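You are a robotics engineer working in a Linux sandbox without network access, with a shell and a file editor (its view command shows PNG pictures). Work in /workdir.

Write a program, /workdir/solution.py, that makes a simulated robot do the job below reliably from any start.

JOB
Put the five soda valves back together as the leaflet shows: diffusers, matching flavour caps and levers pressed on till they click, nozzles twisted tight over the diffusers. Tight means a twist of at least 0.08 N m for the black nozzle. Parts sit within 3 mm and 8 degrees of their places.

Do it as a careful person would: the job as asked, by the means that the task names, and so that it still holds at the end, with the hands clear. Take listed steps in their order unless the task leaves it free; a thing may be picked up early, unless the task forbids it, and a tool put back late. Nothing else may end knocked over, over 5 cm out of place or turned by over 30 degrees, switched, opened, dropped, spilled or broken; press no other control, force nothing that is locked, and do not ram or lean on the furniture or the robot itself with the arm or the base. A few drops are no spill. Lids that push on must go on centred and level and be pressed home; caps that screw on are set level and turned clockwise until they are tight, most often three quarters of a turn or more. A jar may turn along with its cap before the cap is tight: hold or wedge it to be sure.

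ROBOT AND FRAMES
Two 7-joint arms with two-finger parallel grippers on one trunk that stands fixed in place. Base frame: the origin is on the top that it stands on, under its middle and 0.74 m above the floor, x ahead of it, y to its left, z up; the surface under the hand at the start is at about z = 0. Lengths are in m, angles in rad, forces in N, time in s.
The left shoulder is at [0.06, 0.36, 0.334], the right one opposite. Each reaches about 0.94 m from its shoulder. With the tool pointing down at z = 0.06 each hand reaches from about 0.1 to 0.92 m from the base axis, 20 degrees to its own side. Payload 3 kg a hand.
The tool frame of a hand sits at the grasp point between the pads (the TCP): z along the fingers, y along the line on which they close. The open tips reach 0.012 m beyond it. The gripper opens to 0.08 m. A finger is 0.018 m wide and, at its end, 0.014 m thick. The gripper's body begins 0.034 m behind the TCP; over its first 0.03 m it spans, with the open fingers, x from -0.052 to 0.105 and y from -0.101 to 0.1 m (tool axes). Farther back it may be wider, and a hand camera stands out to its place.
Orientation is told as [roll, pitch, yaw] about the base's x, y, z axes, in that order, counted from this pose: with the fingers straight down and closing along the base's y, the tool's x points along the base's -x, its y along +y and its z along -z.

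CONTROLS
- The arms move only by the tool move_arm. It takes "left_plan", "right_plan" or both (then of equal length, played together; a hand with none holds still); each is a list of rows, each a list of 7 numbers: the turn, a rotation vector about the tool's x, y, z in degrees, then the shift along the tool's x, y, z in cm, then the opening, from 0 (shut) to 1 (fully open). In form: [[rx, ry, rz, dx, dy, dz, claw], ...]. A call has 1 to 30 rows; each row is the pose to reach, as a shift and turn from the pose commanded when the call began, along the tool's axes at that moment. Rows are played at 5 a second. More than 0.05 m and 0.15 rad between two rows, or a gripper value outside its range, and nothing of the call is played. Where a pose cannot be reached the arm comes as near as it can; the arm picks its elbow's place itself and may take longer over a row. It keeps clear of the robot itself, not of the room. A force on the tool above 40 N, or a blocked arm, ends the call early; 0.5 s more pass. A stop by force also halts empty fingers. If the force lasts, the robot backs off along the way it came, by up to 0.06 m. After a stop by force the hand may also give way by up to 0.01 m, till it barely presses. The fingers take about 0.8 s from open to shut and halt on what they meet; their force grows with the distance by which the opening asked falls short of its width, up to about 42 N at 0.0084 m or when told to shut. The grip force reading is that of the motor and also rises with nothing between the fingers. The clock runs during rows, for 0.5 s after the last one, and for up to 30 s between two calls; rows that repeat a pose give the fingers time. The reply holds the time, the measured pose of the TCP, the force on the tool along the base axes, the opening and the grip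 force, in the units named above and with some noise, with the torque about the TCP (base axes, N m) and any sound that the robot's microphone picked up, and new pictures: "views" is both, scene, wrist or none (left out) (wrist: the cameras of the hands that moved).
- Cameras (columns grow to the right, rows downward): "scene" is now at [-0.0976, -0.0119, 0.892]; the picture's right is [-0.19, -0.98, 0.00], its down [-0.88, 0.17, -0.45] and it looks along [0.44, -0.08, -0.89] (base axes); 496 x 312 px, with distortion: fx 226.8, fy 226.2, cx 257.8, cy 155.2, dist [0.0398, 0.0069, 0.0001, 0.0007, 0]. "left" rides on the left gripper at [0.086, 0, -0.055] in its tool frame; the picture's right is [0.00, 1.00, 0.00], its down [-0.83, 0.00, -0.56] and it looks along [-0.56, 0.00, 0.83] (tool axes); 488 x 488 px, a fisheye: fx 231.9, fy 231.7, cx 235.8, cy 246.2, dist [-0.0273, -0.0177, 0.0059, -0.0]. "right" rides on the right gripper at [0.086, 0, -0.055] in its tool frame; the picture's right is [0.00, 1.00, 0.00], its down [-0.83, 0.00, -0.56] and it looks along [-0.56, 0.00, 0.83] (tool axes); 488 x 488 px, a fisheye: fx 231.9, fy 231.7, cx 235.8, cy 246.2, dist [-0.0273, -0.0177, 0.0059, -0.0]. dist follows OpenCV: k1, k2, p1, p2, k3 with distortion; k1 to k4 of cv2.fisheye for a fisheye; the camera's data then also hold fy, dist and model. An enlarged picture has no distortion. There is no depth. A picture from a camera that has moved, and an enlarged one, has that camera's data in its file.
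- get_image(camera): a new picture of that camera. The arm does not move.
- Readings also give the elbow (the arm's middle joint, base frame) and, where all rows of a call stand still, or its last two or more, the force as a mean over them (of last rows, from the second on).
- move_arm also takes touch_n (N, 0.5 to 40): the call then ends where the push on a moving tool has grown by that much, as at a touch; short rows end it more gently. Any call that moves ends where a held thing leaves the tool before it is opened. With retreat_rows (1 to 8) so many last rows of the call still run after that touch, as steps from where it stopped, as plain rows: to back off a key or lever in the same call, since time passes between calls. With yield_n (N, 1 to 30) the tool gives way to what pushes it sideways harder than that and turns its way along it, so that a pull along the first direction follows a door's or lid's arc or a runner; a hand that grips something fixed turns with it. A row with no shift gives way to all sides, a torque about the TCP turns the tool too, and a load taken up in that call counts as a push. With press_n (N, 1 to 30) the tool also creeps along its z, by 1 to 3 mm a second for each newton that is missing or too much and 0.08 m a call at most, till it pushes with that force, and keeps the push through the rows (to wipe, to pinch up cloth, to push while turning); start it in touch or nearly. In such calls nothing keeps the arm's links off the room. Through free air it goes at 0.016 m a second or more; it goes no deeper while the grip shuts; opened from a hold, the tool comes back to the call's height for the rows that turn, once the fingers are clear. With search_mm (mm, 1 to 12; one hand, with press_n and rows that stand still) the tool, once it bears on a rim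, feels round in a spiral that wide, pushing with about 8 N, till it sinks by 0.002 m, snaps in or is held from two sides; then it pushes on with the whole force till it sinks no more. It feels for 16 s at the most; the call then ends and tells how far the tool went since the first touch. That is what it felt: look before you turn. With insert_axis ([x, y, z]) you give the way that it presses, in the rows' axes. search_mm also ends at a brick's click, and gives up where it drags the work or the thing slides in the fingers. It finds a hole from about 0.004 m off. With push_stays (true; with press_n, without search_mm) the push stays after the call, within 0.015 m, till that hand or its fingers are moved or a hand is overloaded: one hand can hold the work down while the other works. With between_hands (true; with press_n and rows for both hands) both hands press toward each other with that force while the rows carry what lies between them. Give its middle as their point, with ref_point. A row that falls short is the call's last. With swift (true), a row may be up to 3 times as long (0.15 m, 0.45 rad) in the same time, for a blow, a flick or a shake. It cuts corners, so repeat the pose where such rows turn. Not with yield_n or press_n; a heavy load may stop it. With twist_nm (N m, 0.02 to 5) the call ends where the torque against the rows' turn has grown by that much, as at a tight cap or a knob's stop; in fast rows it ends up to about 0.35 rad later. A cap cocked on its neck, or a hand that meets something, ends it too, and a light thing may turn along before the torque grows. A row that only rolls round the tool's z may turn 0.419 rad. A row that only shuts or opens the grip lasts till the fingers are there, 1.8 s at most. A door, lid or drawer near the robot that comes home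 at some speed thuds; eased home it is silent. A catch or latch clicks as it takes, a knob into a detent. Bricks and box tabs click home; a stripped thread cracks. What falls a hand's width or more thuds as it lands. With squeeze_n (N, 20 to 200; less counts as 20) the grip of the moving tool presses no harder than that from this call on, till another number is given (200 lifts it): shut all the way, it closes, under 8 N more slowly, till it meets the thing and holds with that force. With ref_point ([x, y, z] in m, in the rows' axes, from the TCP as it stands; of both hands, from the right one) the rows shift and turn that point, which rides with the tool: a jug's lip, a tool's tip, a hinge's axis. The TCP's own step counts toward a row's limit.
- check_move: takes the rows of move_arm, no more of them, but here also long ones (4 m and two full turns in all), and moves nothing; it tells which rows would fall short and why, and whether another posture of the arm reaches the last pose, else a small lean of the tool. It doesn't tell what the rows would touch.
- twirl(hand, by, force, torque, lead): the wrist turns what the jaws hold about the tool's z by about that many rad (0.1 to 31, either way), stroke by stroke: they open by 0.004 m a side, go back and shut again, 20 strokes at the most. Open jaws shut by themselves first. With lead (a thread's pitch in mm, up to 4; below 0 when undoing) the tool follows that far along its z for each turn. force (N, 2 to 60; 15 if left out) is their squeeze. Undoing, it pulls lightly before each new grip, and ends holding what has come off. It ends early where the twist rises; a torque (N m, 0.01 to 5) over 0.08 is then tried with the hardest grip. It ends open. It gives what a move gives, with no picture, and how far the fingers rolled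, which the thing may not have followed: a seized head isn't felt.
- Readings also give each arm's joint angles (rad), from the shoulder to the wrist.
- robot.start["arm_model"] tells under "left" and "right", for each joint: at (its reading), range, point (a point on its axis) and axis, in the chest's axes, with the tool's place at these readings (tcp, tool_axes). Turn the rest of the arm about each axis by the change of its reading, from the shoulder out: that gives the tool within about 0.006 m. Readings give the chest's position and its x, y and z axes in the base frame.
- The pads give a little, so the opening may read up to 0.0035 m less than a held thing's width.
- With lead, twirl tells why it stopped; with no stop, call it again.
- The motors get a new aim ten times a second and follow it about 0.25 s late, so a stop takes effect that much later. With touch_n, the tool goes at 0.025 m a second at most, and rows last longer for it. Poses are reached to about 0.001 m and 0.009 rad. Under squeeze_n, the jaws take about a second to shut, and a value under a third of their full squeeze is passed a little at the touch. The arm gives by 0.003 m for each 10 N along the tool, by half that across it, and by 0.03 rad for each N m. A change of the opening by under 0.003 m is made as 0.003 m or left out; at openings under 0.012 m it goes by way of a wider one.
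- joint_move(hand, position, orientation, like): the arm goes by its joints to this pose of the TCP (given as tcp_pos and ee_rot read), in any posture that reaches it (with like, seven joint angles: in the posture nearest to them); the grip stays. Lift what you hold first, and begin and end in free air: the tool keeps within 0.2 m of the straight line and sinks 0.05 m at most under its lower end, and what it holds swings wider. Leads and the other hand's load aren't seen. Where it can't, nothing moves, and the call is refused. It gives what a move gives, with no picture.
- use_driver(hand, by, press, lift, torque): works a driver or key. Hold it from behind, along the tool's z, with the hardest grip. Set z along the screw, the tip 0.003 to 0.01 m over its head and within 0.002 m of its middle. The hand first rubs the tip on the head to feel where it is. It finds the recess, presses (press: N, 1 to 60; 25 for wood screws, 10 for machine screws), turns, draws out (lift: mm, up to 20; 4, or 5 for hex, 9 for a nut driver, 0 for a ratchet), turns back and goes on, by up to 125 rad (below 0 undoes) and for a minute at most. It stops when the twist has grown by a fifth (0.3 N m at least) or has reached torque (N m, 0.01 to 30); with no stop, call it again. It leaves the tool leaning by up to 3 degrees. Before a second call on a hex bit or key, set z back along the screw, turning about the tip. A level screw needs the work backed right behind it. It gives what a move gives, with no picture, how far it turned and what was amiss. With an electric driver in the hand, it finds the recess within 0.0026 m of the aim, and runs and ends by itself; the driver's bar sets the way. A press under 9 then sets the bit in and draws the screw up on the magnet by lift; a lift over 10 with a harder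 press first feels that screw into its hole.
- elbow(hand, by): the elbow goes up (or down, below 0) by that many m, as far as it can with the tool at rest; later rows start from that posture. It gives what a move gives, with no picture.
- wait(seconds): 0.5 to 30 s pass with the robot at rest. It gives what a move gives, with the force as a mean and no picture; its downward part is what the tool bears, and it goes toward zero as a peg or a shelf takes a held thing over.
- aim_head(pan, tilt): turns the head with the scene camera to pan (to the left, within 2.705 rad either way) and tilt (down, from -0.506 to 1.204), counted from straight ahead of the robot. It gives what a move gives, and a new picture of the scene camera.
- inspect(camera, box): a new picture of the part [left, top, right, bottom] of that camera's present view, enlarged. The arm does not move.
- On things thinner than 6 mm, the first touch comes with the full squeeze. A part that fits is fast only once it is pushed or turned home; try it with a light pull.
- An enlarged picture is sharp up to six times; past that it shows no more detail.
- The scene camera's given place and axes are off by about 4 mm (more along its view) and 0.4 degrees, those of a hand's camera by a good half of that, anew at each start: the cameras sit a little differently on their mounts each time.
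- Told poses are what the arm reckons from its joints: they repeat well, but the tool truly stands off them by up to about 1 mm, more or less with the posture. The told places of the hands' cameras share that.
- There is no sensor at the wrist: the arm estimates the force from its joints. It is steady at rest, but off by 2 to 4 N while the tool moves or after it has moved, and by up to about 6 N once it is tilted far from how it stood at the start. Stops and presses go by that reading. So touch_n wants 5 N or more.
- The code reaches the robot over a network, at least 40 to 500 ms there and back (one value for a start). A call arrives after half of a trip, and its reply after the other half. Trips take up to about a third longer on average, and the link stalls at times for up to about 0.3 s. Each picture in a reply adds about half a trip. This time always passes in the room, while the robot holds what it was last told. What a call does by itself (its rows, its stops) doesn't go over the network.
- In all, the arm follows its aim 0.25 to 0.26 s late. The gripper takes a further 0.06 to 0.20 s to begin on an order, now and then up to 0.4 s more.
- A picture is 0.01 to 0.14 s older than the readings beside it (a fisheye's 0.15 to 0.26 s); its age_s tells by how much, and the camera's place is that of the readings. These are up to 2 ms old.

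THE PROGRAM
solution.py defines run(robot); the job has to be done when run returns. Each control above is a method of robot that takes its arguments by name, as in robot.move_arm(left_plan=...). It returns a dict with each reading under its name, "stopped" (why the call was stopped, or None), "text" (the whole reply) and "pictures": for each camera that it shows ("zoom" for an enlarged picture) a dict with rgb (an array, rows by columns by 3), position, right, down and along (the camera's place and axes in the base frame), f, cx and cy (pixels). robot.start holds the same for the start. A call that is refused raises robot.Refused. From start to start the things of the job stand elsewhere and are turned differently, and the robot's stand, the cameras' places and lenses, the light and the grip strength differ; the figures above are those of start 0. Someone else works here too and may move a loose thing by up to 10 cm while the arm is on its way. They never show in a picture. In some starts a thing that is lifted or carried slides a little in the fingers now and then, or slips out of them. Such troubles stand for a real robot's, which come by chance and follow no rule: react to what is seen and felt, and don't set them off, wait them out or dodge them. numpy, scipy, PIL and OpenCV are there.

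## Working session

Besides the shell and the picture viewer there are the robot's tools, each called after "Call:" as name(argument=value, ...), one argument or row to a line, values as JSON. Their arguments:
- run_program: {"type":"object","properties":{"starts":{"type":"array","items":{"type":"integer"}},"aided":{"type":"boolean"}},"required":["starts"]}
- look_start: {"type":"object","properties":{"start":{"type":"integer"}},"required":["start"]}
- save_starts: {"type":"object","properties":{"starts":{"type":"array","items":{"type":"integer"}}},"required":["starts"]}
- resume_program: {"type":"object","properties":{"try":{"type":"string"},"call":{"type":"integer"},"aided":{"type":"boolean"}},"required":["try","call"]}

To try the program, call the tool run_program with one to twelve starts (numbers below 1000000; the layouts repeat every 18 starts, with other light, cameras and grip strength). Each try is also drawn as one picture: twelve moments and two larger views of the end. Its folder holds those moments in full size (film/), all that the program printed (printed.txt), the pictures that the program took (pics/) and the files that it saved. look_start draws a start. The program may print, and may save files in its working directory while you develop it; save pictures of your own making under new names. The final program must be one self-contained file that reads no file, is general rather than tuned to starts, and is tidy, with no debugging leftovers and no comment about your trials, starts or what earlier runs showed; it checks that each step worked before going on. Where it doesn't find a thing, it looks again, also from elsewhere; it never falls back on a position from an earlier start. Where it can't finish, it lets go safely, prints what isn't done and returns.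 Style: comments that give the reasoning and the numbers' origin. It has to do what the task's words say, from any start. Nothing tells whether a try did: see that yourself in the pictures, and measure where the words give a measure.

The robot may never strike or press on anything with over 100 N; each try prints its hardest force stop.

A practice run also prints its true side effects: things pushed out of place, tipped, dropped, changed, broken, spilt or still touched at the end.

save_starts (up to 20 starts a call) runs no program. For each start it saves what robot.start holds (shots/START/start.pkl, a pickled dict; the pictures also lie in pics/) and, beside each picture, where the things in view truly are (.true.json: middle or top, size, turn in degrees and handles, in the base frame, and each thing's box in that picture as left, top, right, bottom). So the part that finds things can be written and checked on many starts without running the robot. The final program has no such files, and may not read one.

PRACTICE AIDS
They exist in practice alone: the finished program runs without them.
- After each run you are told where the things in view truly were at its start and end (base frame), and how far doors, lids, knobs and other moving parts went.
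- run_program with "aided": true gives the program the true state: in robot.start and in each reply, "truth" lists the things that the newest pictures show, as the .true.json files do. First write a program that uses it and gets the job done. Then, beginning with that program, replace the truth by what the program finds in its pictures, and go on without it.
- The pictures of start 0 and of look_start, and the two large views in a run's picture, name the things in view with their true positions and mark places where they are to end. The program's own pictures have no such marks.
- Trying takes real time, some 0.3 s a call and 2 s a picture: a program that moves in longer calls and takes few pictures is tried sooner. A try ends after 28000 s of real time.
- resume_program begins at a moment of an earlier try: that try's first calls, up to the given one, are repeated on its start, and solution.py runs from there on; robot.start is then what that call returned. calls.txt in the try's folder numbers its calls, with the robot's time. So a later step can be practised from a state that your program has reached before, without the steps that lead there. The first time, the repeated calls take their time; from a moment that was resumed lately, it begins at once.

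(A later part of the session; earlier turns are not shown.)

```bash
cd /workdir; cat src/d_plan.py
```

```text
# ----------------------------------------------------------------------------------- planning

LIFT = 0.03             # frees a part from its pin or socket; the rack's, at 0.02, are the deepest
TIP_CLEARANCE = 0.003
SPARE = 0.01            # by which the open fingers stand wider than a part
NEARBY = 0.03           # obstacles farther off than this are not measured


@dataclass(frozen=True, order=True)
class Hold:
    """A way to hold a part. Leaning and high holds get at parts that stand hard by other things."""
    cost: float
    pitch: float        # degrees
    rise: float = 0.0   # how much nearer than usual to the part's top the fingers grip
    short: float = 0.0  # how far short of its axis
    aside: float = 0.0  # how far beside it, so that one finger draws the part in
    above: float = 0.0  # how far above it, if the part lies
    askew: float = 0.0  # and by how many degrees they are not square to it


HOLDS = sorted(Hold(abs(pitch - 1) / 16 + rise / 0.003, pitch, rise)
               for pitch in range(-16, 49, 8) for rise in (0, 0.003, 0.007))
# These are less sure, which does for moving a part to a better place.
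SLIGHT_HOLDS = [Hold(6, -24), Hold(6, -32), Hold(6, 56, short=0.004), Hold(8, 56, short=0.008),
                Hold(9, 60, short=0.006),
                *(Hold(8, pitch, 0.0095) for pitch in range(-16, 41, 8)),
                *(Hold(9, pitch, 0.007, short, aside) for pitch in (-18, -10, 0, 16, 32, 48)
                  for short in (-0.003, 0.003) for aside in (0, -0.018, 0.018))]
LYING_HOLDS = sorted(Hold(4 + abs(askew) / 15 + above / 0.008, pitch, -0.004, above=above, askew=askew)
                     for pitch in (-16, 0, 16, 32) for above in (0, 0.008) for askew in (0, -15, 15, -30, 30, 45))
# A lever that lies hard by something is taken by its stem, or by the ends of its paddle.
LEVER_HOLDS = [*(Hold(4, pitch, rise) for pitch in (0, -16, 16, 32) for rise in (-0.032, -0.06)),
               *(Hold(6, pitch, -0.001, short) for pitch in (0, -8, 8) for short in (-0.017, 0.017)),
               *(Hold(7, 0, -0.001, short, above=0.019) for short in (0, -0.008, 0.008))]
UPENDING_HOLDS = [Hold(0, 48), Hold(0.5, 40)]      # about half a quarter turn; the rest at the socket


class Scene:
    """What stands where."""

    def __init__(self, table, block, rack, leaflet):
        self.table, self.block, self.rack, self.leaflet = table, block, rack, leaflet
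        self.flavours = list(FLAVOURS)      # of the valves, put in order once the rings are read
        self.loose = []
        self.doubted = []       # loose parts that a close look did not bear out
        self.fitted = {}        # by kind and valve
        self.sockets = []       # the frames of the levers that were taken from the rack
        self.caution = 1.0      # the share of the margins that is kept; less when nothing else is left

    def seat(self, kind, valve):
        return self.block @ seat_of(kind, valve)

    def open_valves(self, kind):
        return [valve for valve in range(5) if (kind, valve) not in self.fitted]

    def valves_for(self, part):
        return [valve for valve in self.open_valves(part.kind)
                if part.kind is not CAP or self.flavours[valve] == part.colour]

    def wanted(self, kind):
        """The surest of the loose parts, and no more of them than there are seats for."""
        parts = []
        for part in self.loose:
            if part.kind is kind and sum(p.name == part.name for p in parts) < len(self.valves_for(part)):
                parts.append(part)
        return parts

    def missing(self):
        """The kind and colour of each part that is neither on the block nor in the map."""
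        needed = Counter((kind, kind.colour or self.flavours[valve])
                         for kind in ORDER for valve in self.open_valves(kind))
        return list((needed - Counter((part.kind, part.colour) for part in self.loose)).elements())

    def furniture(self):
        placed = ((self.block, block_solids()), (self.rack, rack_solids()),
                  (self.leaflet, leaflet_solids()), (level(), robot_solids()))
        return [solid.within(frame) for frame, solids in placed for solid in solids]

    def things(self, without=None):
        things = self.furniture()
        for parts, margin in ((self.fitted.values(), 0.002), (self.loose, 0.004)):
            things += [solid for part in parts if part is not without for solid in part.solids(margin)]
        return [replace(solid, margin=solid.margin * self.caution) for solid in things]

    def obstacles(self, without=None):
        """The things, the table, and walls: what stands beyond the table's rim is not known."""
        (_, right), (back, left) = self.table
        wide, low = (-2, 2), (-2, 0.35)
        # High up there is at least the room that the resting arms take.
        return self.things(without) + [
            box(wide, wide, (-1, 0), 0.001), box((back, 2), wide, wide, 0.01),
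            box(wide, (left, 2), low, 0.01), box(wide, (max(left, 0.5), 2), wide, 0.01),
            box(wide, (-2, right), low, 0.01), box(wide, (-2, min(right, -0.5)), wide, 0.01)]

    def after(self, kind):
        """The scene as it will be when all parts up to this kind are on the block."""
        later, done = copy.copy(self), ORDER[:ORDER.index(kind) + 1]
        later.fitted = {seat: Part(seat[0], '', self.seat(*seat)) for seat in itertools.product(done, range(5))}
        later.loose = [part for part in self.loose if part.kind is LEVER]
        return later


@cache
def hand_skin(gap):
    """Points all over the hand, closer together on its smaller solids."""
    return np.vstack([solid.skin(np.clip(0.5 * solid.half.min(), 0.005, 0.012))
                      for solid in hand_solids(gap)])


def clearances(arm, angles, gap, obstacles, load=None):
    """The obstacles near a posture, each with the room that is left outside its margin."""
    carried = [solid.corners() for solid in load.solids()] if load else []
    skin = arm.links(angles)[2].outward(np.vstack([hand_skin(round(gap, 3)), *carried]))
    balls = arm.balls(angles)
    points, radii = np.vstack([skin, balls]), np.repeat([0, BALL_RADIUS], [len(skin), len(balls)])
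    reach = radii[:, None] + NEARBY
    low, high, bottoms = (points - reach).min(0), (points + reach).max(0), (points - reach)[:, 2]
    for solid in obstacles:
        if (solid.bounds[0] < high).all() and (solid.bounds[1] > low).all():
            near = bottoms < solid.bounds[1][2]
            yield solid, (solid.distance(points[near]) - radii[near]).min() - solid.margin


def crowding(arm, tool, gap, obstacles):
    """How near a pose comes to the obstacles: 0 in the open, infinite if it cannot be taken."""
    angles = arm.posture(tool)
    if angles is None or (apart := arm.off_other_shoulder(angles)) < NEAREST_TO_SHOULDER:
        return np.inf
    total = 300 * max(CLEAR_OF_SHOULDER - apart, 0)
    for _, room in clearances(arm, angles, gap, obstacles):
        if room < 0:
            return np.inf
        total += np.exp(-room / 0.005)
    return total


def is_clear(arm, postures, obstacles, spare):
    """Whether a way keeps this much room, or at least the room that there is at its ends."""
    def rooms(angles):
        return dict(clearances(arm, angles, max(arm.gap, arm.opening), obstacles, arm.load))

    first, last = rooms(postures[0]), rooms(postures[-1])
    for start, end in itertools.pairwise(postures):
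        share, sweep = 0.0, np.abs(end - start) @ JOINT_LEVERS + 1e-9
        while share < 1:
            angles = start + share * (end - start)
            here = rooms(angles)
            if arm.off_other_shoulder(angles) < CLEAR_OF_SHOULDER - 0.005 or any(
                    room < min(spare, first.get(solid, 1), last.get(solid, 1)) - 0.001
                    for solid, room in here.items()):
                return False
            # No step is long enough to leap over anything.
            share += max(min([NEARBY, *here.values()]), 0.006) / sweep
    return True


def hover(tool):
    """Where the hand comes from and leaves to. From there its camera has the part in full view."""
    return backed(raised(tool, LIFT), 0.035)


def turned(tool, centre, count):
    """A pose swung round an upright axis in equal steps."""
    return [level(*centre, yaw) @ level(*-centre) @ tool
            for yaw in np.linspace(0, 2 * np.pi, count, endpoint=False)]


def ranked(arm, tools, width, obstacles, opening=None):
    """The poses in which the arm can grip or let go of a thing this wide, the best first, and
    the cost of the best. If it may, the camera stays on the robot's side, where the rings are."""
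    opening = opening or width + SPARE

    def cost(tool):
        total = np.inf if opening > FULL_GAP or arm.was_barred_from(tool) else 0.1 * tool.axes[0, 0]
        for pose, gap in ((tool, opening), (tool, width), (raised(tool, LIFT), opening), (hover(tool), opening)):
            if total < np.inf:
                total += crowding(arm, pose, gap, obstacles) / 2
        return total

    costs = np.array([cost(tool) for tool in tools])
    return [tools[k] for k in costs.argsort() if costs[k] < np.inf], costs.min()


def grips(part, hold):
    """Lists of poses to grip a part in. Those of one list all hold it in the same way."""
    along = part.kind.grip + hold.rise
    point = part.frame.outward(UP * (part.kind.height - along if part.tilt == UPSIDE_DOWN else along))
    yaw = heading(part.axis if part.tilt == LYING else part.frame.axes[:, 0]) + np.radians(hold.askew)
    tool = Frame(point + about_z(yaw) @ [hold.short, hold.aside, 0], tool_axes(yaw, np.radians(hold.pitch)))
    # A leaning hand dips with a corner.
    above = max(part.bottom + TIP_CLEARANCE - tool.outward(hand_skin(0))[:, 2].min(), hold.above)
    if part.tilt == LYING or part.kind is LEVER:
        # End to end, the pads take hold above the axis, lest one of them slip into the bore.
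        tools = [raised(tool, max(above, k % 2 * 0.6 * part.kind.bore)) for k, tool in enumerate(turned(tool, point, 4))]
        return [[tool] for tool in tools if straddles(tool, part)]
    return [turned(raised(tool, above), point, 36)]


def straddles(tool, part):
    """Whether the open fingers pass the part and the closing ones meet it."""
    load = centred(part, tool)
    wide, shut = (min(solid.distance(hand_skin(gap)).min() for solid in load.solids())
                  for gap in (round(load.width + SPARE, 3), 0))
    return wide > 0.001 and shut < -0.001


def centred(part, tool):
    """A part in the tool's frame, once the pads have drawn it to their middle. One that stands on
    a round end may be said to face any way, so its y is laid along the tool's."""
    load = part.within(level(y=-tool.inward(part.middle)[1]) @ tool.inverse())
    spin = 0.0 if part.kind is LEVER or part.tilt == LYING else heading(load.frame.axes[1]) - np.pi / 2
    return replace(load, frame=load.frame @ level(yaw=spin))


def opening_for(part, tool):
    return centred(part, tool).width + 2 * abs(tool.inward(part.middle)[1]) + SPARE


def can_grip(scene, arms, part):
    obstacles = scene.obstacles(without=part)
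    return any(ranked(arm, tools, part.width, obstacles)[0]
               for hold in HOLDS for tools in grips(part, hold) for arm in arms)


def placings(load, target):
    """The poses that put a held part there. A round part may face any way."""
    return turned(target @ load.frame.inverse(), target.origin, 1 if load.kind is LEVER else 24)


def landing(load, spot):
    """How a held part is set down on the table: as nearly upright as the hand can lean. The last
    10 or 20 degrees of a quarter turn may be left to the part's own weight."""
    tilts = (UPRIGHT, 10, 20, LYING, LYING + 10, UPSIDE_DOWN)
    frames = [load.resting(spot, side * tilt).frame for tilt in tilts for side in (1, -1)]
    return max(frames, key=lambda frame: (frame @ load.frame.inverse()).outward(hand_skin(0))[:, 2].min() > 0.0015)


@dataclass
class Transfer:
    cost: float
    arm: Arm
    part: Part
    grips: list
    target: Frame
    valve: int | None = None


def transfers(scene, arms, part, hold, valves=(), spots=(), frames=()):
    """All ways to bring a part in one hold to a valve, a spot on the table or a given frame."""
    obstacles = scene.obstacles(without=part)
    for arm, tools in itertools.product(arms, grips(part, hold)):
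        load = centred(part, tools[0])
        tools, grip_cost = ranked(arm, tools, load.width, obstacles, opening_for(part, tools[0]))
        if not tools:
            continue
        if part.kind is LEVER or part.tilt == LYING:
            grip_cost += 100 * load.width   # the narrow way across gives the surer hold
        targets = {scene.seat(part.kind, valve): valve for valve in valves}
        for target in [*targets, *frames, *(landing(load, spot) for spot in spots)]:
            places, cost = ranked(arm, placings(load, target), load.width, obstacles)
            # Each quarter turn that is left to do takes another transfer.
            cost += 10 * np.arccos(np.clip(target.axes[2, 2], -1, 1))
            if places:
                yield Transfer(hold.cost + grip_cost + cost, arm, part, tools, target, targets.get(target))


def best_transfer(scene, arms, part, holds, **destinations):
    best = None
    for hold in holds:
        if best and best.cost < hold.cost + 1.5:     # table and seat alone make up about 1.5
            break
        best = min(filter(None, [best, *transfers(scene, arms, part, hold, **destinations)]),
                   key=lambda transfer: transfer.cost, default=None)
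    return best


def free_spots(scene, arms, part):
    """The two roomiest places on the table that are in easy reach of all these arms."""
    (_, right), (back, left) = scene.table
    points = np.array(list(itertools.product(np.arange(0.1, back, 0.02), np.arange(right, left, 0.02), [0.01])))
    room = np.min([solid.distance(points) for solid in scene.obstacles(without=part)
                   if solid.bounds[1][2] > 0], axis=0)
    # An upright hand gets to the table from 0.32 to 0.78 off its shoulder.
    strain = np.max([np.abs(np.hypot(*(points - arm.shoulder)[:, :2].T) - 0.55) for arm in arms], axis=0)
    worth = np.where((strain < 0.23) & (room > 0.05), np.minimum(room, 0.15) - 0.1 * strain, 0)
    spots = []
    while worth.any() and len(spots) < 2:
        spots.append(level(*points[worth.argmax(), :2]))
        worth[np.linalg.norm(points - spots[-1].origin, axis=1) < 0.1] = 0
    return spots


def back_to_the_rack(scene, arms, lever):
    """A fallen lever needs a socket to stand in. It takes a leaning hand to turn it upright; if
    there is no room for that, or it may be propped on something, it is first laid in the open."""
    def into_socket(part):
        return best_transfer(scene, arms, part, UPENDING_HOLDS, frames=empty)

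    # Its two faces are alike, so it may go in either way round.
    empty = [frame for socket in scene.sockets for frame in turned(socket, socket.origin, 2)
             if not replace(lever, frame=socket).twin_among(scene.loose)]
    laid = (lever.resting(spot @ level(yaw=yaw), LYING, lever.on_edge)
            for spot in free_spots(scene, arms, lever) for yaw in ALL_ROUND[::4])
    skin = np.vstack([solid.skin(0.01) for solid in lever.solids()])
    lies_flat = all(solid.distance(skin).min() > 0.002 for solid in scene.things(without=lever))
    return lies_flat and into_socket(lever) or best_transfer(
        scene, arms, lever, HOLDS + LEVER_HOLDS, frames=[part.frame for part in laid if into_socket(part)])


def relocation(scene, arms, part):
    """A transfer to a place from which the part can go on to its seat."""
    if part.kind is LEVER:
        return back_to_the_rack(scene, arms, part)
    upright, obstacles = part.resting(level()), scene.obstacles(without=part)
    load = centred(upright, grips(upright, HOLDS[0])[0][0])
    places = [tool for valve in scene.valves_for(part) for tool in placings(load, scene.seat(part.kind, valve))]
    able = [arm for arm in arms if ranked(arm, places, load.width, obstacles)[0]]
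    spots = [spot for arm in arms for spot in free_spots(scene, [arm] if arm in able else arms, part)]
    return best_transfer(scene, arms, part, HOLDS + LYING_HOLDS * (part.tilt == LYING) + SLIGHT_HOLDS, spots=spots)


def straight_to_a_seat(scene, arms, parts):
    """A transfer of the part that is easiest to get at."""
    for hold in HOLDS:
        found = [t for part in parts for t in transfers(scene, arms, part, hold, scene.valves_for(part))]
        if found:
            # The valve that the fewest parts can get to is served before they are used up.
            first = min(found, key=lambda t: (len({o.part for o in found if o.valve == t.valve}), t.cost))
            return best_transfer(scene, arms, first.part, HOLDS, valves=[first.valve])
    return None


def plan(scene, arms, kind):
    """The next transfer on the way to getting all parts of a kind on, or None."""
    def options():
        # Fallen parts are set up, and those that would be out of reach when their turn comes
        # are moved while there is room.
        movable = [part for other in ORDER for part in scene.wanted(other) if not part.in_rack]
        yield from (relocation(scene, arms, part) for part in movable
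                    if part.tilt != UPRIGHT or not can_grip(scene.after(part.kind), arms, part))
        parts = scene.wanted(kind)
        yield straight_to_a_seat(scene, arms, [part for part in parts if part.tilt == UPRIGHT])
        # What is left has to change hands, or is hemmed in by a neighbour.
        apart = {other: min((np.linalg.norm(other.middle - part.middle) for part in parts), default=1)
                 for other in movable}
        yield from (relocation(scene, arms, other) for other in sorted(apart, key=apart.get) if apart[other] < 0.12)

    return next(filter(None, options()), None)
```

```bash
cd /workdir; cat src/e_job.py
```

```text
# ------------------------------------------------------------------------------------ the job

MOST_TRIES = 12         # of one step
MOST_STEPS = 30         # for the five parts of a kind; a fallen one takes up to six more
LIGHT_PUSH = 6          # just clear of the 2 to 4 N by which the force reading is off
BUMP = 12               # a push that ends a move near things; the reading may be off by up to 6 N
FIRM_PUSH = 28          # push fits take up to 24 N, and the reading may be 4 N high
SEARCHES = (4, 6, 9)    # mm; how widely the hand feels for a seat, try by try
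TIGHT = 0.22            # N m; well over the 0.08 asked for, as the twist is only estimated
PLAIN = 0.7             # the share of its edges that an upright part shows at the least
SURE = 0.5              # the share of a part's edges that has to show for it to be there
LIKELY = 0.36           # or, if it was heard or felt there; an empty seat yields up to a third


@dataclass
class Fitting:
    """A part that has been brought to its seat, but is not yet seen to be home."""
    arm: Arm
    seat: tuple         # kind and valve
    fast: bool = False  # it has clicked, or the twist has risen


class Job:
    def __init__(self, robot):
        self.robot = robot
        self.arms = [Arm(robot, 'left'), Arm(robot, 'right')]
        self.scene = None
        self.blocks = {}        # the block's frame as each arm reckons it
        self.fitting = None
        self.tours = 0
        self.first_survey = None    # its pictures and parts
        self.unknown = []       # parts that have turned up at a new place, and may have fallen

    def run(self):
        self.get_to_know_the_place()
        for kind in ORDER:
            for _ in range(MOST_STEPS):
                if not self.scene.open_valves(kind) and not self.fitting:
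                    break
                self.persist(self.next_step, kind)
            else:
                raise Setback(f'no headway with the {kind.name}s')
        self.persist(self.rest, *self.arms)

    def persist(self, step, *arguments):
        """After a setback the hands are taken out of the way, and the step begins with a new look."""
        for tries in range(1, MOST_TRIES + 1):
            try:
                if tries > 1:
                    self.withdraw()
                    self.survey()
                step(*arguments)
                return
            except Setback as setback:
                if tries == MOST_TRIES:
                    raise
                print(f'Looking again: {setback}')

    def give_up(self):
        """Leave the hands empty and clear, and tell what is left to do."""
        if not self.scene:
            print('Not done: any of the valves.')
            return
        with suppress(Setback):
            self.withdraw()
        for arm in self.arms:
            with suppress(Setback):
                if arm.load:
                    self.lower_and_let_go(arm)
        for kind in ORDER:
            for valve in self.scene.open_valves(kind):
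                print(f'Not done: the {kind.name} of the {self.scene.flavours[valve]} valve.')
        if self.fitting:
            self.report_doubt()

    def report_doubt(self):
        kind, valve = self.fitting.seat
        print(f'Not sure: the {kind.name} of the {self.scene.flavours[valve]} valve may not be fast.')

    # Getting about

    def travel(self, arm, goal):
        if way_out := arm.gate(arm.angles):
            arm.move(way_out, touch_n=BUMP)
        if abs(arm.angles[2]) > 0.6:
            arm.call(self.robot.elbow, hand=arm.name, by=0.3)
        way_in = arm.gate(arm.posture(goal)) if arm.posture(goal) is not None else None
        obstacles = self.scene.obstacles() + [cylinder(*arm.other_shoulder[:2], 0.14, (0.24, 0.44))]
        refused = set()
        for height, way in ((height, way) for spare in (0.02, 0.006) for height, way in arm.ways(way_in or goal)
                            if height not in refused and is_clear(arm, way, obstacles, spare)):
            with suppress(Barred):
                arm.swing(way, way_in or goal)
                break
            refused.add(height)
        else:
            raise Barred(f'the {arm.name} arm finds no clear way')
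        if way_in:
            arm.move(goal, touch_n=BUMP)

    def approach(self, arm, tools):
        """Hover over the first of the poses that the arm can really get to; gives that pose."""
        for tool in tools[:10]:
            arm.barred.append(tool)     # unless all goes well
            with suppress(Barred):
                self.travel(arm, hover(tool))
                if arm.accepts([raised(tool, LIFT), tool]):
                    return arm.barred.pop()
        raise Barred(f'the {arm.name} arm does not get there')

    def rest(self, *arms):
        for arm in arms:
            if not arm.resting:
                self.travel(arm, arm.rest)

    def make_room_for(self, arm):
        self.rest(*(other for other in self.arms if other is not arm))

    def withdraw(self):
        for arm in self.arms:
            if not arm.resting:
                with suppress(Setback):
                    if arm.tool.origin[2] < LEVER.seat + LEVER.height + LIFT:
                        self.back_off(arm)
                if arm.load:
                    self.put_away(arm)
                self.rest(arm)

    # Looking

    def overview(self):
        """Enlarged pictures from the resting hands: each of its own side and of the middle."""
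        pictures = []
        for arm in self.arms:
            if arm.opening < FULL_GAP:
                arm.set_fingers(FULL_GAP)
            for ys in ((0.05, 0.75), (-0.3, 0.3)):
                corners = list(itertools.product((0.02, 0.75), arm.side * np.array(ys), [0]))
                pictures.append(arm.enlarge(corners))
        return pictures

    def tour(self):
        """More pictures, from lower down and from other places each time."""
        self.tours += 1
        pictures, shift = [], about_z(2.0 * self.tours) @ [0.05, 0, 0]
        for arm in self.arms:
            for x, y in ((0.33, 0.45), (0.55, 0.4), (0.33, 0.1)):
                spot = shift + [x, arm.side * y, 0]
                with suppress(Barred):
                    self.travel(arm, Frame(spot + 0.38 * UP, arm.rest.axes))
                    pictures.append(arm.enlarge(spot + box(*2 * [(-0.28, 0.28)], (0, 0)).box_corners()))
            self.rest(arm)
        return pictures

    def head_view(self):
        wide = Picture(self.robot.aim_head(pan=0, tilt=1.05)['pictures']['scene'])
        return [Picture(enlarged(self.robot, 'scene', wide, list(itertools.product((0.05, 0.8), ys, [0]))))
                for ys in ((-0.1, 0.75), (-0.75, 0.1))]

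    def get_to_know_the_place(self):
        for arm in self.arms:
            # Nothing is mapped yet, so the hands first rise well over the leaflet's 0.28.
            arm.move(raised(arm.tool, 0.42 - arm.tool.origin[2]))
        pictures = []
        for ahead, inward in ((0, 0), (0.12, 0), (0.06, 0.12)):
            for arm in self.arms:
                lookout = level(ahead, -arm.side * inward) @ arm.rest
                arm.swing([arm.angles, arm.posture(lookout)], lookout)
            pictures += self.overview()
            try:
                self.scene = Scene(*find_furniture(pictures, self.head_view()))
                break
            except Setback as setback:
                print(f'Looking again: {setback}')
        else:
            raise Setback('the work place is not as expected')
        self.map_parts(pictures)
        for arm in self.arms:
            self.persist(self.calibrate, arm)
        self.scene.flavours = ring_flavours(self.overview(), self.scene.block)
        self.persist(self.survey)

    def calibrate(self, arm):
        scene, pictures = self.scene, []
        for yaw, height in ((-70, 0.07), (0, 0.13), (0, 0.05), (80, 0.07), (155, 0.1)):
            axes = tool_axes(-arm.side * np.radians(yaw))
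            with suppress(Barred):
                self.approach(arm, [scene.block @ Frame(np.array([x, y, height]), axes)
                                    for y in sorted(VALVE_YS, key=abs) for x in (CAP.row, 0)])
                pictures.append(arm.look())
        if len(pictures) < 3:
            raise Setback(f'the {arm.name} arm does not get over the block')
        arm.trim, block, support = calibrate(pictures, scene.block, scene.things())
        self.blocks[arm] = block
        if support < SURE:
            raise Setback(f'the {arm.name} camera does not show the rings well enough')
        scene.block = level(*block.origin[:2], 0, heading(block.axes[:, 0]))
        self.rest(arm)

    def survey(self):
        """Map the loose parts; if one is missing or seems out of reach, look from elsewhere too."""
        scene, pictures = self.scene, self.overview()
        known = [part for part in scene.loose if part not in self.unknown]
        self.map_parts(pictures)
        if scene.caution < 1 or scene.missing():
            scene.doubted.clear()
            self.map_parts(pictures + self.tour())
        # From high up all parts seem to stand, so what a close look has shown of them is kept.
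        twins = {part: part.twin_among(known) for part in scene.loose}
        scene.loose = [twin if twin and twin.tilt != UPRIGHT else part for part, twin in twins.items()]
        self.unknown = [part for part, twin in twins.items() if not twin and not part.in_rack]
        self.first_survey = self.first_survey or (pictures, list(scene.loose))

    def map_parts(self, pictures):
        def trusted(parts):
            return [part for part in parts if not part.twin_among(scene.doubted)]

        scene = self.scene
        low, high = scene.table
        cells = grid(*zip(low + 0.02, high - 0.02))
        scene.rack = locate(pictures, cells, RACK_PATTERN)[0]
        scene.loose = trusted(find_levers(pictures, scene.rack))
        sought = [(kind, colour) for kind, colour in dict.fromkeys(scene.missing()) if kind is not LEVER]
        scene.loose += trusted(find_parts(pictures, cells, sought, scene.things()))
        if scene.missing() and self.first_survey:
            before, parts = self.first_survey
            solids = [solid for part in (*parts, *scene.loose, *scene.fitted.values()) for solid in part.solids()]
            plates = [BLOCK_BODY.within(scene.block), RACK_PLATE.within(scene.rack)]
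            spots = find_changes(before, pictures, grid(*zip(low, high)), plates, scene.furniture(), solids)
            for kind, colour in scene.missing():
                strays = (Part(kind, colour, spot).resting(spot, LYING if kind is LEVER else UPRIGHT) for spot in spots)
                scene.loose += trusted(stray for stray in strays if not stray.twin_among(scene.loose))[:1]

    def look_over(self, part):
        """Examine a part from the lowest place above it that a hand gets to."""
        for rise, pitch in itertools.product((0.02, 0.06, 0.1), np.radians([0, 24, 48])):
            point = part.middle + rise * UP
            tools = turned(Frame(point, tool_axes(0, pitch)), point, 12)
            options = {arm: ranked(arm, tools, FULL_GAP, self.scene.obstacles(), FULL_GAP) for arm in self.arms}
            arm = min(self.arms, key=lambda arm: options[arm][1])
            if options[arm][0]:
                self.make_room_for(arm)
                self.approach(arm, options[arm][0])
                self.examine(arm, part)
                break
        self.unknown.remove(part)

    def examine(self, arm, part):
        """Put the map right by a close look at a loose part; gives the part as it really rests."""
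        scene, screens = self.scene, self.scene.things(without=part)
        # The picture has room for the part to lie any way round its middle.
        picture = arm.close_up(part, 0.065 if part.kind is LEVER and not part.in_rack else 0.015)
        seen, support = fit_resting(picture, part, screens)
        if part in self.unknown or (support < PLAIN and not part.in_rack):
            seen, support = fit_fallen(picture, part, screens)
        if support < SURE:
            scene.doubted.append(part)
            raise Barred(f'the {part.name} is not where it was')
        scene.loose[scene.loose.index(part)] = seen
        return seen

    # Handling

    def next_step(self, kind):
        scene = self.scene
        if self.fitting:
            self.reach_for_fitting()
            self.secure()
            return
        for part in [part for other in ORDER for part in scene.wanted(other) if part in self.unknown]:
            self.look_over(part)
        transfer = plan(scene, self.arms, kind)
        if not transfer:
            for arm in self.arms:
                arm.barred.clear()
            scene.caution = max(scene.caution - 0.25, 0.25)
            raise Barred(f'no {kind.name} is in view and in reach')
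        arm = transfer.arm
        self.make_room_for(arm)
        if not self.pick(arm, transfer.part, transfer.grips):
            return
        scene.caution = 1.0
        if transfer.valve is None:
            self.set_down(arm, transfer.target)
        else:
            self.fit(arm, transfer.valve)
            self.secure()

    def pick(self, arm, part, tools):
        """Tells whether the part is in the hand; if not, it rests otherwise than was planned for."""
        opening = opening_for(part, tools[0])
        arm.set_fingers(opening)
        grip = self.approach(arm, tools)
        seen = self.examine(arm, part)
        if np.linalg.norm(seen.axis - part.axis) > 0.1 or np.linalg.norm(seen.middle - part.middle) > 0.007:
            return False
        turn = heading(seen.axis) - heading(part.axis) if part.tilt == LYING else 0.0
        grip = level(*seen.middle, turn) @ level(*-part.middle) @ grip
        if not arm.accepts([raised(grip, LIFT), grip]):
            return False
        arm.move(raised(grip, LIFT))
        arm.move(grip, touch_n=BUMP)
        if seen.middle[2] - seen.bottom < 0.005:
            arm.press(LIGHT_PUSH)       # a lever lies so flat that the tips have to be right down
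        arm.set_fingers(0.0)
        # The pads centre the part and turn it square to them; along them it stays where it is.
        load = centred(seen, Frame(arm.tool.origin, grip.axes))
        # The pads give, so the opening reads up to 0.0035 under the width; a lying part may turn.
        narrowest = min(load.width, 2 * seen.kind.radius, seen.kind.height) if seen.tilt == LYING else load.width
        if not narrowest - 0.0045 < arm.gap < load.width + 0.002:
            arm.set_fingers(opening)
            raise Setback(f'the fingers missed the {part.name}')
        arm.load, arm.source = load, seen.frame
        self.scene.loose.remove(seen)
        if seen.in_rack:
            self.scene.sockets.append(seen.frame)
        self.leave(arm)
        return True

    def leave(self, arm, **options):
        # After a push the arm's aim lies some mm deeper than the hand, and the rows count from it.
        way = [raised(arm.tool, LIFT * share) for share in (0.2, 0.55, 1)] + [hover(arm.tool)]
        arm.follow(way, slack=0.015, **options)

    def back_off(self, arm):
        """Leave with the held part, unless it holds fast where it is."""
        if arm.load and arm.play([raised(arm.tool, 0.012)], touch_n=BUMP)['stopped']:
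            self.let_go(arm)
        self.leave(arm, touch_n=BUMP)

    def carry(self, arm, target):
        tools, _ = ranked(arm, placings(arm.load, target), arm.load.width, self.scene.obstacles())
        return self.approach(arm, tools)

    def measure_seat(self, arm, kind, valve):
        screens = self.scene.things() + (arm.held.solids() if arm.load else [])
        return fit_block(arm.look(), self.blocks[arm], screens) @ seat_of(kind, valve)

    def aim(self, arm, target):
        """See how the part lies in the fingers by now; gives the pose that puts it on the target."""
        part, _ = fit_held(arm.close_up(arm.held, 0.008), arm.held, arm.tool)
        arm.load = part.within(arm.tool.inverse())
        # A round part may face any way, so the hand turns by the least that sets its axis right.
        axes = Rotation.from_rotvec(np.cross(part.axis, target.axes[:, 2])).as_matrix() @ part.frame.axes
        return (target if part.kind is LEVER else Frame(target.origin, axes)) @ arm.load.frame.inverse()

    def let_go(self, arm):
        load, arm.load = arm.load, None
        arm.set_fingers(load.width + SPARE)

    def lower_and_let_go(self, arm):
        height = np.inf
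        while arm.tool.origin[2] < height - 0.01:       # till something bears the part
            height = arm.tool.origin[2]
            arm.press(LIGHT_PUSH, rows=16)
        self.let_go(arm)
        self.leave(arm)

    def set_down(self, arm, target):
        # Finger tips that were right down on the table need their clearance back for the way.
        over = self.carry(arm, raised(target, TIP_CLEARANCE))
        target = raised(over, -TIP_CLEARANCE) @ arm.load.frame
        part = replace(arm.load, frame=target)
        home = self.aim(arm, target)
        if not part.in_rack:
            arm.move(raised(home, LIFT), touch_n=BUMP)
            part = part.resting(level(*part.middle[:2], part.bottom, heading(part.axis)), part.tilt, part.on_edge)
        elif all(self.feel_in(arm, home, SOCKET_DEPTH, search) < 0.008 for search in SEARCHES):
            raise Setback(f'the {part.name} does not go back into the rack')
        self.lower_and_let_go(arm)
        self.scene.loose.insert(0, part)

    def put_away(self, arm):
        """Rid the hand of a part that does not go on, so that it can be gripped anew."""
        load, obstacles = arm.load, self.scene.obstacles()
        targets = [landing(load, spot) for spot in free_spots(self.scene, [arm], load) if load.kind is not LEVER]
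        self.set_down(arm, next((target for target in targets
                                 if ranked(arm, placings(load, target), load.width, obstacles)[0]), arm.source))

    def fit(self, arm, valve):
        scene, load, kind = self.scene, arm.load, arm.load.kind
        self.carry(arm, scene.seat(kind, valve))
        for search in SEARCHES:
            seat = self.measure_seat(arm, kind, valve)
            home = self.aim(arm, seat)
            if kind is not LEVER and seat.inward(home.origin)[2] > kind.grip + 0.009:
                raise Setback(f'the {load.name} has slid to the very tips of the fingers')
            # From here on the part may be on its seat, whatever else happens.
            scene.fitted[kind, valve] = replace(load, frame=seat)
            self.fitting = Fitting(arm, (kind, valve))
            if self.put_on(arm, home, search):
                self.fitting.fast = kind is not NOZZLE
                self.let_go(arm)
                self.leave(arm)
            else:
                self.back_off(arm)
            if not arm.load:
                return
        raise Setback(f'the {load.name} does not go on')

    def feel_in(self, arm, home, depth, search):
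        """Lower the held part onto its pin or into its slot, which it meets this far above home,
        and feel round if it rests on the rim. Tells how far in it has gone."""
        def sunk():
            return depth - (arm.tool.origin - home.origin)[2]

        arm.move(raised(home, LIFT + 0.003), slack=0.01, touch_n=BUMP)
        arm.settle(raised(home, depth + 0.005), touch_n=BUMP)
        arm.press(LIGHT_PUSH, rows=10)
        if sunk() < 0.002:
            arm.press(10, search_mm=search)
        return sunk()

    def put_on(self, arm, home, search):
        """Tells whether the held part has clicked home or, a nozzle, stands on its thread."""
        kind, clicks = arm.load.kind, arm.clicks
        sunk = self.feel_in(arm, home, kind.mouth - kind.seat, search)
        if kind is NOZZLE:
            return sunk > -0.004
        if arm.held.bottom > kind.seat + 0.004:
            arm.press(LIGHT_PUSH + 2, rows=8)
        return (arm.held.bottom < kind.mouth - 0.001 or arm.clicks > clicks) and self.press_home(arm, clicks)

    def secure(self):
        """Look at the part on its seat, and twist or push it till it is fast and right down."""
        scene, fitting = self.scene, self.fitting
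        for _ in range(4):
            arm, part = fitting.arm, scene.fitted[fitting.seat]
            seen, support = fit_seated(arm.close_up(part, 0.01), part, scene.things(without=part))
            if support < (LIKELY if fitting.fast else SURE):
                del scene.fitted[fitting.seat]
                self.fitting = None
                raise Setback(f'the {part.name} is not on its seat')
            if fitting.fast and seen.bottom - part.bottom < 0.003:
                break
            fitting.fast |= self.tighten() if part.kind is NOZZLE else self.push_home(arm, seen, part)
            self.leave(fitting.arm)
        else:
            self.report_doubt()
        self.fitting = None

    def reach_for_fitting(self):
        """Hover upright over the part that is being fitted; gives the pose to grip it in. The
        other hand takes over where the one that brought the part only gets there leaning."""
        scene, fitting = self.scene, self.fitting
        part = scene.fitted[fitting.seat]
        point, width = part.frame.outward(UP * (part.kind.grip + 0.004)), 2 * part.kind.radius
        tools = {arm: ranked(arm, turned(Frame(point, tool_axes(0)), point, 12), width, scene.obstacles(part))[0]
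                 for arm in self.arms}
        arm = fitting.arm = max(self.arms, key=lambda arm: (bool(tools[arm]), arm is fitting.arm))
        self.make_room_for(arm)
        arm.set_fingers(width + SPARE)
        grip = self.approach(arm, tools[arm])
        seat = self.measure_seat(arm, *fitting.seat)
        scene.fitted[fitting.seat] = replace(part, frame=seat)
        return level(*seat.origin - part.frame.origin) @ grip

    def tighten(self):
        grip, arm = self.reach_for_fitting(), self.fitting.arm
        arm.settle(grip, touch_n=BUMP)
        reply = arm.call(self.robot.twirl, hand=arm.name, by=9, force=30, torque=TIGHT, lead=4)
        arm.set_fingers(2 * NOZZLE.radius + SPARE)
        return 'torque asked for' in (reply['stopped'] or '')

    def push_home(self, arm, seen, part):
        """Push on its top with the tips of the shut fingers."""
        clicks, point = arm.clicks, seen.frame.outward(UP * (seen.kind.height + 0.014))
        arm.set_fingers(0.0)
        tools, _ = ranked(arm, turned(Frame(point, tool_axes(0)), point, 4), 0.0, self.scene.obstacles(part))
        arm.move(self.approach(arm, tools), touch_n=BUMP)
        arm.press(LIGHT_PUSH)
        return self.press_home(arm, clicks)

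    def press_home(self, arm, clicks):
        for force in (16, 22, FIRM_PUSH):
            arm.press(force)
            if arm.clicks > clicks:
                break
        # The arm gives under a push, so its aim lies deeper than the hand; this takes that back.
        arm.press(LIGHT_PUSH)
        return arm.clicks > clicks


def run(robot):
    job = Job(robot)
    try:
        job.run()
    except Setback as setback:
        print(f'Giving up: {setback}')
        job.give_up()
```

```bash
cd /workdir; cat tools/ev.sh tools/ctx.sh tools/tr.sh; cat runs/031_start65/printed.txt | head -30; W=200 tools/ev.sh 031_start65 | tail -40; cat src/z_debug.py; cat tools/drop.py
```

```text
#!/bin/sh
# ev.sh run [fromcall tocall]: the events of a run
awk -v a=${2:-0} -v b=${3:-99999} '{n=substr($1,2)+0} n>=a && n<=b' /workdir/runs/$1/trace.txt | grep -E "PRINT|DROPPED|valve None|plan None|fit_fallen|REFUSED" | sed -E 's/ [0-9]+s\]/]/; s/Looking again: //; s/(black|white) //g; s/ (cup lever|[a-z]+ flavour cap)//; s/valve None //; s/  +/ /g; s/\[ /[/g; s/ [0-9.]+s$//; s/moved \[[^]]*\] //; s/([0-9]\.[0-9]{3})[0-9]/\1/g' | cut -c1-${W:-140}
#!/bin/sh
# ctx.sh run nth-PRINT before after
L=$(grep -n "PRINT" /workdir/runs/$1/trace.txt | sed -n "$2p" | cut -d: -f1)
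sed -n "$((L-$3)),$((L+${4:-0}))p" /workdir/runs/$1/trace.txt | sed -E "s/; the commanded pose is now the measured one//; s/stopped in row [0-9]+ \((left|right) hand\): //; s/the (left|right) tool went since the first touch/went/; s/, or is held from two sides//; s/ el [0-9.]+//; s/   +/ /g; s/, / /g" | cut -c1-${W:-200}
#!/bin/sh
# tr.sh run from to
awk -v a=$2 -v b=$3 '{n=substr($1,2)+0} n>=a && n<=b' /workdir/runs/$1/trace.txt | sed -E "s/; the commanded pose is now the measured one//; s/stopped in row [0-9]+ \((left|right) hand\): //; s/the (left|right) tool went since the first touch/went/; s/, or is held from two sides//; s/ el [0-9.]+//; s/   +/ /g; s/, / /g" | cut -c1-${W:-260}
Looking again: the blue cap slipped out of the fingers
Looking again: the left arm finds no clear way
Looking again: the left arm finds no clear way
Looking again: the left arm finds no clear way
Looking again: the left arm finds no clear way
Looking again: the left arm finds no clear way
Looking again: the left arm finds no clear way
Looking again: the left arm finds no clear way
Looking again: the left arm finds no clear way
Looking again: the left arm finds no clear way
Looking again: the left arm finds no clear way
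Giving up: the left arm finds no clear way
Not done: the cap of the red valve.
Not done: the cap of the blue valve.
Not done: the cap of the orange valve.
Not done: the lever of the red valve.
Not done: the lever of the green valve.
Not done: the lever of the blue valve.
Not done: the lever of the orange valve.
Not done: the lever of the brown valve.
calls 495 clock 846.7 real 984
[492] DROPPED cap [0.355 -0.092 0.084]
[493] PRINT the blue cap slipped out of the fingers
[494] PRINT the left arm finds no clear way
[495] PRINT the left arm finds no clear way
[495] PRINT the left arm finds no clear way
[495] PRINT the left arm finds no clear way
[495] PRINT the left arm finds no clear way
[495] PRINT the left arm finds no clear way
[495] PRINT the left arm finds no clear way
[495] PRINT the left arm finds no clear way
[495] PRINT the left arm finds no clear way
[495] PRINT the left arm finds no clear way
[495] PRINT Giving up: the left arm finds no clear way
[495] PRINT Not done: the cap of the red valve.
[495] PRINT Not done: the cap of the blue valve.
[495] PRINT Not done: the cap of the orange valve.
[495] PRINT Not done: the lever of the red valve.
[495] PRINT Not done: the lever of the green valve.
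[495] PRINT Not done: the lever of the blue valve.
[495] PRINT Not done: the lever of the orange valve.
[495] PRINT Not done: the lever of the brown valve.
[495] PRINT calls 495 clock 846.7 real 984


# ================= DEBUG HOOKS (development only)
import pickle as _pk, time as _t, traceback as _tb
np.set_printoptions(precision=4, suppress=True, linewidth=200)
_LOG = []; _S = {'n': 0, 'truth': None, 'clock': 0, 't0': _t.time()}
def _say(*a):
    with open('trace.txt', 'a') as f: print(f"[{_S['n']} {_S['clock']:.0f}s]", *a, file=f)
class _Spy:
    def __init__(s, robot): s._r = robot; s.start = robot.start; s.Refused = robot.Refused
    def __getattr__(s, name):
        def call(**kw):
            try: r = getattr(s._r, name)(**kw); _S['n'] += 1
            except s.Refused as e: _say('  REFUSED', name, kw.get('position'), str(e)[:300]); raise
            if r.get('truth'): _S['truth'] = r['truth']
            _S['clock'] = r.get('clock', _S['clock'])
            h = kw.get('hand') or next((k[:-5] for k in kw if k.endswith('_plan')), None)
            if name == 'check_move':
                if 'short' in r['text']: _say('  CHECK', r['text'][:260])
            elif h and 'clock' in r:
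                extra = [l[:200] for l in r['text'].split('\n') if not l.startswith(('clock', 'left_', 'right_', 'chest', 'head pan', 'left joints', 'right joints', 'stops so'))]
                _say('   .', name[:5], h[0], {k: v for k, v in kw.items() if not k.endswith(('_plan', 'axis', 'hand', 'position', 'orientation', 'like'))} or '', *[r[h + k] for k in ('_tcp_pos', '_ee_rot', '_contact_force', '_finger_gap')], 'j3', r[h + '_joint angles'][2], 'el', r[h + '_elbow'][2], extra or '', r['stopped'] if name == 'twirl' else '')
            return r
        return call
def _near(part):
    T = [t for t in _S['truth'] or [] if t['name'].endswith(part.kind.name)]
    if not T: return ''
    mid = part.frame.outward(UP * part.kind.height / 2); t = min(T, key=lambda t: np.linalg.norm(mid - t['centre']))
    return f"vs truth {np.round((mid - t['centre']) * 1000, 1)} tilt {t['tilt']} {t['name']}"
def _wrap(name, tell):
    old = globals()[name]
    def new(*a, **k):
        if _S.get('in'): return old(*a, **k)
        t = _t.time(); _S['in'] = name == 'fit_fallen'; r = old(*a, **k); _S['in'] = False; _LOG.append((name, _S['n'], _freeze(a), _freeze(r), _S['truth'])); _say(name, tell(a, r), '%.1fs' % (_t.time() - t)); return r
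    globals()[name] = new
def _freeze(x):
    if isinstance(x, Picture):
        d = dict(x.data); key = id(x.data['rgb'])
        d['rgb'] = _S.setdefault(key, (x.data['rgb'], cv2.imencode('.png', np.asarray(x.data['rgb']))[1]))[1]
        step = x.told.inverse() @ x.camera
        return ('@Picture', d, np.r_[step.origin, turn_of(step.axes)], _freeze(x.screens))
    if isinstance(x, Frame): return ('@Frame', x.origin, x.axes)
    if isinstance(x, Solid): return ('@Solid', _freeze(x.frame), x.half, x.margin, x.rounding)
    if isinstance(x, Kind): return ('@Kind', x.name)
    if isinstance(x, Part): return ('@Part', _freeze(x.kind), x.colour, _freeze(x.frame))
    if isinstance(x, Scene): return ('@Scene', _freeze(vars(x)))
    if isinstance(x, (Arm, Transfer)): return None
    if isinstance(x, dict): return {_freeze(k): _freeze(v) for k, v in x.items()}
    if isinstance(x, (list, tuple)): return type(x)(_freeze(v) for v in x)
    if isinstance(x, np.ndarray) and x.ndim == 3: return ('@grid', x[0, 0], x[-1, -1])
    return x
for _n in [n for n in globals() if n in ('fit_resting', 'fit_held', 'fit_seated', 'fit_fallen')]:
    _wrap(_n, lambda a, r: f"{r[0].name} {r[0].middle} sup {r[1]:.2f} moved {np.round((r[0].middle - a[1].middle) * 1000, 1)} axis {r[0].axis.round(2)} {_near(r[0])}")
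_wrap('fit_block', lambda a, r: np.round((r.origin - a[1].origin) * 1000, 2))
_wrap('calibrate', lambda a, r: f"{len(a[0])} views trim {r[0]} block {r[1].origin} {heading(r[1].axes[:, 0]):.4f} sup {r[2]:.2f}")
_wrap('locate', lambda a, r: f"{r[0].origin} {heading(r[0].axes[:, 0]):.3f} {r[1]:.2f}")
_wrap('table_bounds', lambda a, r: r)
_wrap('ring_flavours', lambda a, r: r)
_wrap('find_parts', lambda a, r: [f"{p.name} {p.middle[:2].round(3)}" for p in r])
_wrap('find_levers', lambda a, r: [p.middle[:2].round(3) for p in r])
_wrap('plan', lambda a, r: r and f"{r.part.name} {r.part.middle[:2]} {r.arm.name} valve {r.valve} to {r.target.origin} grips {len(r.grips)} pitch {np.degrees(np.arcsin(r.grips[0].axes[2,0])):.0f} cost {r.cost:.2f}")
_run = run
def print(*a, _p=print, **k):
    _p(*a, **k)
    if 'file' not in k: _say('PRINT', *a)
def run(robot):
    try: _run(_Spy(robot))
    finally:
        _pk.dump(_LOG, open('log.pkl', 'wb')); print('calls', _S['n'], 'clock', _S['clock'], 'real %.0f' % (_t.time() - _S['t0']))

# practice only: let parts fall on their way
_carry = Job.carry
def _dropping(self, arm, target):
    rng = _S.setdefault('rng', np.random.default_rng(int(abs(self.robot.start['pictures']['left']['f']) * 1e4)))
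    k = arm.load.kind.name
    if 'drops' not in _S: _S['drops'] = {n: int(p + rng.uniform()) for n, p in DROPS.items()}
    left = _S['drops']
    if not (left.get(k) and target.origin[2] > 0.045 and arm.held.tilt == 0 and rng.uniform() < 0.5):
        return _carry(self, arm, target)
    left[k] -= 1
    share = rng.uniform(0.4, 0.8) if rng.uniform() < OVER_BLOCK else rng.uniform(0.0, 0.35)
    way = (target.origin - arm.held.frame.origin) * share + rng.uniform(-.02, .02, 3)
    for up in (0, 0.03, 0.06, 0.1):
        with suppress(Barred):
            goal = level(*way[:2], max(way[2], 0) + up) @ arm.tool
            if all(room > 0.005 for _, room in clearances(arm, arm.posture(goal) if arm.posture(goal) is not None else arm.angles, 0.06, self.scene.obstacles(), arm.load)):
                self.travel(arm, goal); break
    rest = (target.origin - arm.held.frame.origin) * [1, 1, 0]
    load, arm.load = arm.load, None
    kick = unit(rest) * min(rng.uniform(0.0, 0.04), np.linalg.norm(rest) / 5) + UP * 0.002
    if not all(room > 0 for n in range(1, 6) if (q := arm.posture(level(*kick * n) @ arm.tool)) is not None for _, room in clearances(arm, q, 0.06, self.scene.obstacles(), load if n < 4 else None)): kick *= 0.1
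    rows = arm.rows([level(*kick * n) @ arm.tool for n in range(1, 6)])
    for r in rows[arm.name + '_plan'][3:]: r[6] = min((arm.gap + 0.02) / 0.08, 1)
    arm.call(self.robot.move_arm, **rows); arm.load = load
    _say('DROPPED', k, arm.tool.origin); arm.set_fingers(0.0); arm.set_fingers(0.0)
Job.carry = _dropping
```

```bash
cd /workdir; tools/tr.sh 031_start65 484 495 | head -30; cat tools/dev.py; cat /tmp/t5.py; tail -5 runs/031_start65/calls.txt | cut -c1-400
```

```text
[486 830s] fit_resting blue cap [ 0.3696 -0.1481  0.0085] sup 0.89 moved [-0.4 -0.1  0. ] axis [0. 0. 1.] vs truth [ 0.6 -0.1 -0.5] tilt 0 blue flavour cap 0.2s
[488 832s] . move_ l  [0.3697 -0.1484 0.0444] [-0.003 0.003 1.745] [0.5 0.9 0.6] 0.0338 j3 0.068  
[489 834s] . move_ l {'touch_n': 12} [0.3697 -0.148 0.0156] [-0.003 0.003 1.747] [1.1 0.3 0.2] 0.0338 j3 0.099  
[490 835s] . move_ l  [0.3699 -0.148 0.0158] [0.005 0.002 1.747] [1.4 0.2 0.2] 0.0228 j3 0.108  
[491 837s] . move_ l  [0.3693 -0.148 0.0804] [0.005 0.0 1.745] [1.3 0.0 -0.5] 0.0228 j3 0.15  
[492 839s] . move_ l  [0.3552 -0.0928 0.0845] [0.0 0.016 1.744] [-0.4 -2.0 -1.1] 0.0328 j3 0.171 ['the force on the tool passed its limit at 40 N (the readings are from after the stop)'] 
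[492 839s] DROPPED cap [ 0.3552 -0.0928  0.0845]
[493 840s] . move_ l  [0.3553 -0.0929 0.0849] [-0.002 0.017 1.744] [1.3 -0.3 -0.2] 0.0 j3 0.171  
[493 840s] PRINT Looking again: the blue cap slipped out of the fingers
[494 843s] . move_ l {'touch_n': 12} [0.3554 -0.0928 0.1495] [0.0 0.017 1.744] [0.8 0.5 -2.2] 0.0 j3 0.22  
[494 843s] PRINT Looking again: the left arm finds no clear way
[495 847s] . move_ l {'touch_n': 12} [0.355 -0.0923 0.2147] [0.0 0.017 1.744] [0.9 0.4 -1.1] 0.0 j3 0.25  
[495 847s] PRINT Looking again: the left arm finds no clear way
[495 847s] PRINT Looking again: the left arm finds no clear way
[495 847s] PRINT Looking again: the left arm finds no clear way
[495 847s] PRINT Looking again: the left arm finds no clear way
[495 847s] PRINT Looking again: the left arm finds no clear way
[495 847s] PRINT Looking again: the left arm finds no clear way
[495 847s] PRINT Looking again: the left arm finds no clear way
[495 847s] PRINT Looking again: the left arm finds no clear way
[495 847s] PRINT Looking again: the left arm finds no clear way
[495 847s] PRINT Giving up: the left arm finds no clear way
[495 847s] PRINT Not done: the cap of the red valve.
[495 847s] PRINT Not done: the cap of the blue valve.
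[495 847s] PRINT Not done: the cap of the orange valve.
[495 847s] PRINT Not done: the lever of the red valve.
[495 847s] PRINT Not done: the lever of the green valve.
[495 847s] PRINT Not done: the lever of the blue valve.
[495 847s] PRINT Not done: the lever of the orange valve.
[495 847s] PRINT Not done: the lever of the brown valve.
import sys,pickle,glob,time,os
sys.path.insert(0,'/workdir/tools')
for f in sorted(glob.glob('/workdir/src/[a-y]_*.py')): exec(compile(open(f).read(),f,'exec'))
def toolframe(r,h): return Frame(np.array(r[h+'_tcp_pos']),Rotation.from_euler('xyz',r[h+'_ee_rot']).as_matrix()@np.diag([-1.,1,-1]))
def overlay(pic,part,text='',size=360,screens=()):
    e=part.edges(pic.eye,[*screens,*pic.screens]); px=pic.project(part.frame.outward(e[:,:3]))
    if not len(px): px=pic.project(part.middle[None])
    c=(px.max(0)+px.min(0))/2; w=max(np.ptp(px,axis=0).max()*0.85,30); s=size/2/w
    im=cv2.warpAffine(np.ascontiguousarray(pic.data['rgb'][...,::-1]),np.array([[s,0,size/2-s*c[0]],[0,s,size/2-s*c[1]]]),(size,size),flags=cv2.INTER_CUBIC)
    im=(255*(im/255.)**0.7).astype(np.uint8)
    for p in (px-c)*s+size/2: cv2.circle(im,(int(round(p[0])),int(round(p[1]))),1,(0,0,255) if part.colour not in('red','orange') else (0,255,0),-1)
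    for k,t in enumerate(text.split('\n')): cv2.putText(im,t,(2,12+13*k),0,0.42,(0,255,255))
    return im
def mont(ims,cols,out='/tmp/a.png'):
    H=max(i.shape[0] for i in ims);W=max(i.shape[1] for i in ims); M=np.zeros((-(-len(ims)//cols)*H,cols*W,3),np.uint8)
    for k,i in enumerate(ims): M[k//cols*H:k//cols*H+i.shape[0],k%cols*W:k%cols*W+i.shape[1]]=i
    cv2.imwrite(out,M)
def thaw(x):
    if isinstance(x,tuple) and x and isinstance(x[0],str) and x[0].startswith('@'):
        k=x[0][1:]
        if k=='Picture':
            d=dict(x[1]); d['rgb']=cv2.imdecode(d['rgb'],1); return Picture(d,x[2],thaw(x[3]))
        if k=='Kind': return globals()[x[1].upper()]
        if k=='grid': return grid(*zip(x[1],x[2]+CELL/2))
        if k=='Scene':
            s=Scene.__new__(Scene); s.caution=1; vars(s).update(thaw(x[1])); return s
        return globals()[k](*map(thaw,x[1:]))
    if isinstance(x,dict): return {thaw(k):thaw(v) for k,v in x.items()}
    if isinstance(x,(list,tuple)): return type(x)(thaw(v) for v in x)
    return x
def entries(run,*names):
    for name,n,a,r,truth in pickle.load(open(sorted(glob.glob(f'/workdir/runs/{run}*/log.pkl'),key=len)[0],'rb')):
        if name in names: yield name,n,thaw(a),thaw(r),truth
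np.set_printoptions(precision=4,suppress=True,linewidth=200)
class _R: pass
def make_arms():
    rb=_R(); rb.start=pickle.load(open('/workdir/shots/0/start.pkl','rb')); return [Arm(rb,'left'),Arm(rb,'right')]
def rpy(t): return Rotation.from_matrix(t.axes@tool_axes(0)).as_euler('xyz')
def put(arm,angles):
    t=arm.links(angles)[2]; arm.reading=dict(arm.reading); arm.reading[arm.name+'_joint angles']=angles; arm.reading[arm.name+'_tcp_pos']=t.origin; arm.reading[arm.name+'_ee_rot']=rpy(t); arm.reading[arm.name+'_finger_gap']=arm.opening
exec(open('/workdir/tools/dev.py').read())
for run,n in (('030_start53',661),('030_start57',795),('030_start50',916),('030_start52',1300)):
    e=[e for e in entries(run,'plan') if e[1]>=n][0]; sc=e[2][0]; sc.caution=0.25 if n==1300 else 1; arms=make_arms(); t0=time.time()
    sc.loose=[p for p in sc.loose if p in sc.wanted(p.kind)]
    t=plan(sc,arms,e[2][2]); print(run,[(p.name,p.middle.round(3),p.tilt) for p in sc.loose if p.tilt],sc.missing(),t and (t.arm.name,round(t.cost,1),t.grips[0].origin,rpy(t.grips[0]),t.target.origin,opening_for(t.part,t.grips[0])),round(time.time()-t0))
491 837.1 s move_arm
492 838.6 s move_arm
493 839.7 s move_arm
494 843.2 s move_arm
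495 846.7 s move_arm
```

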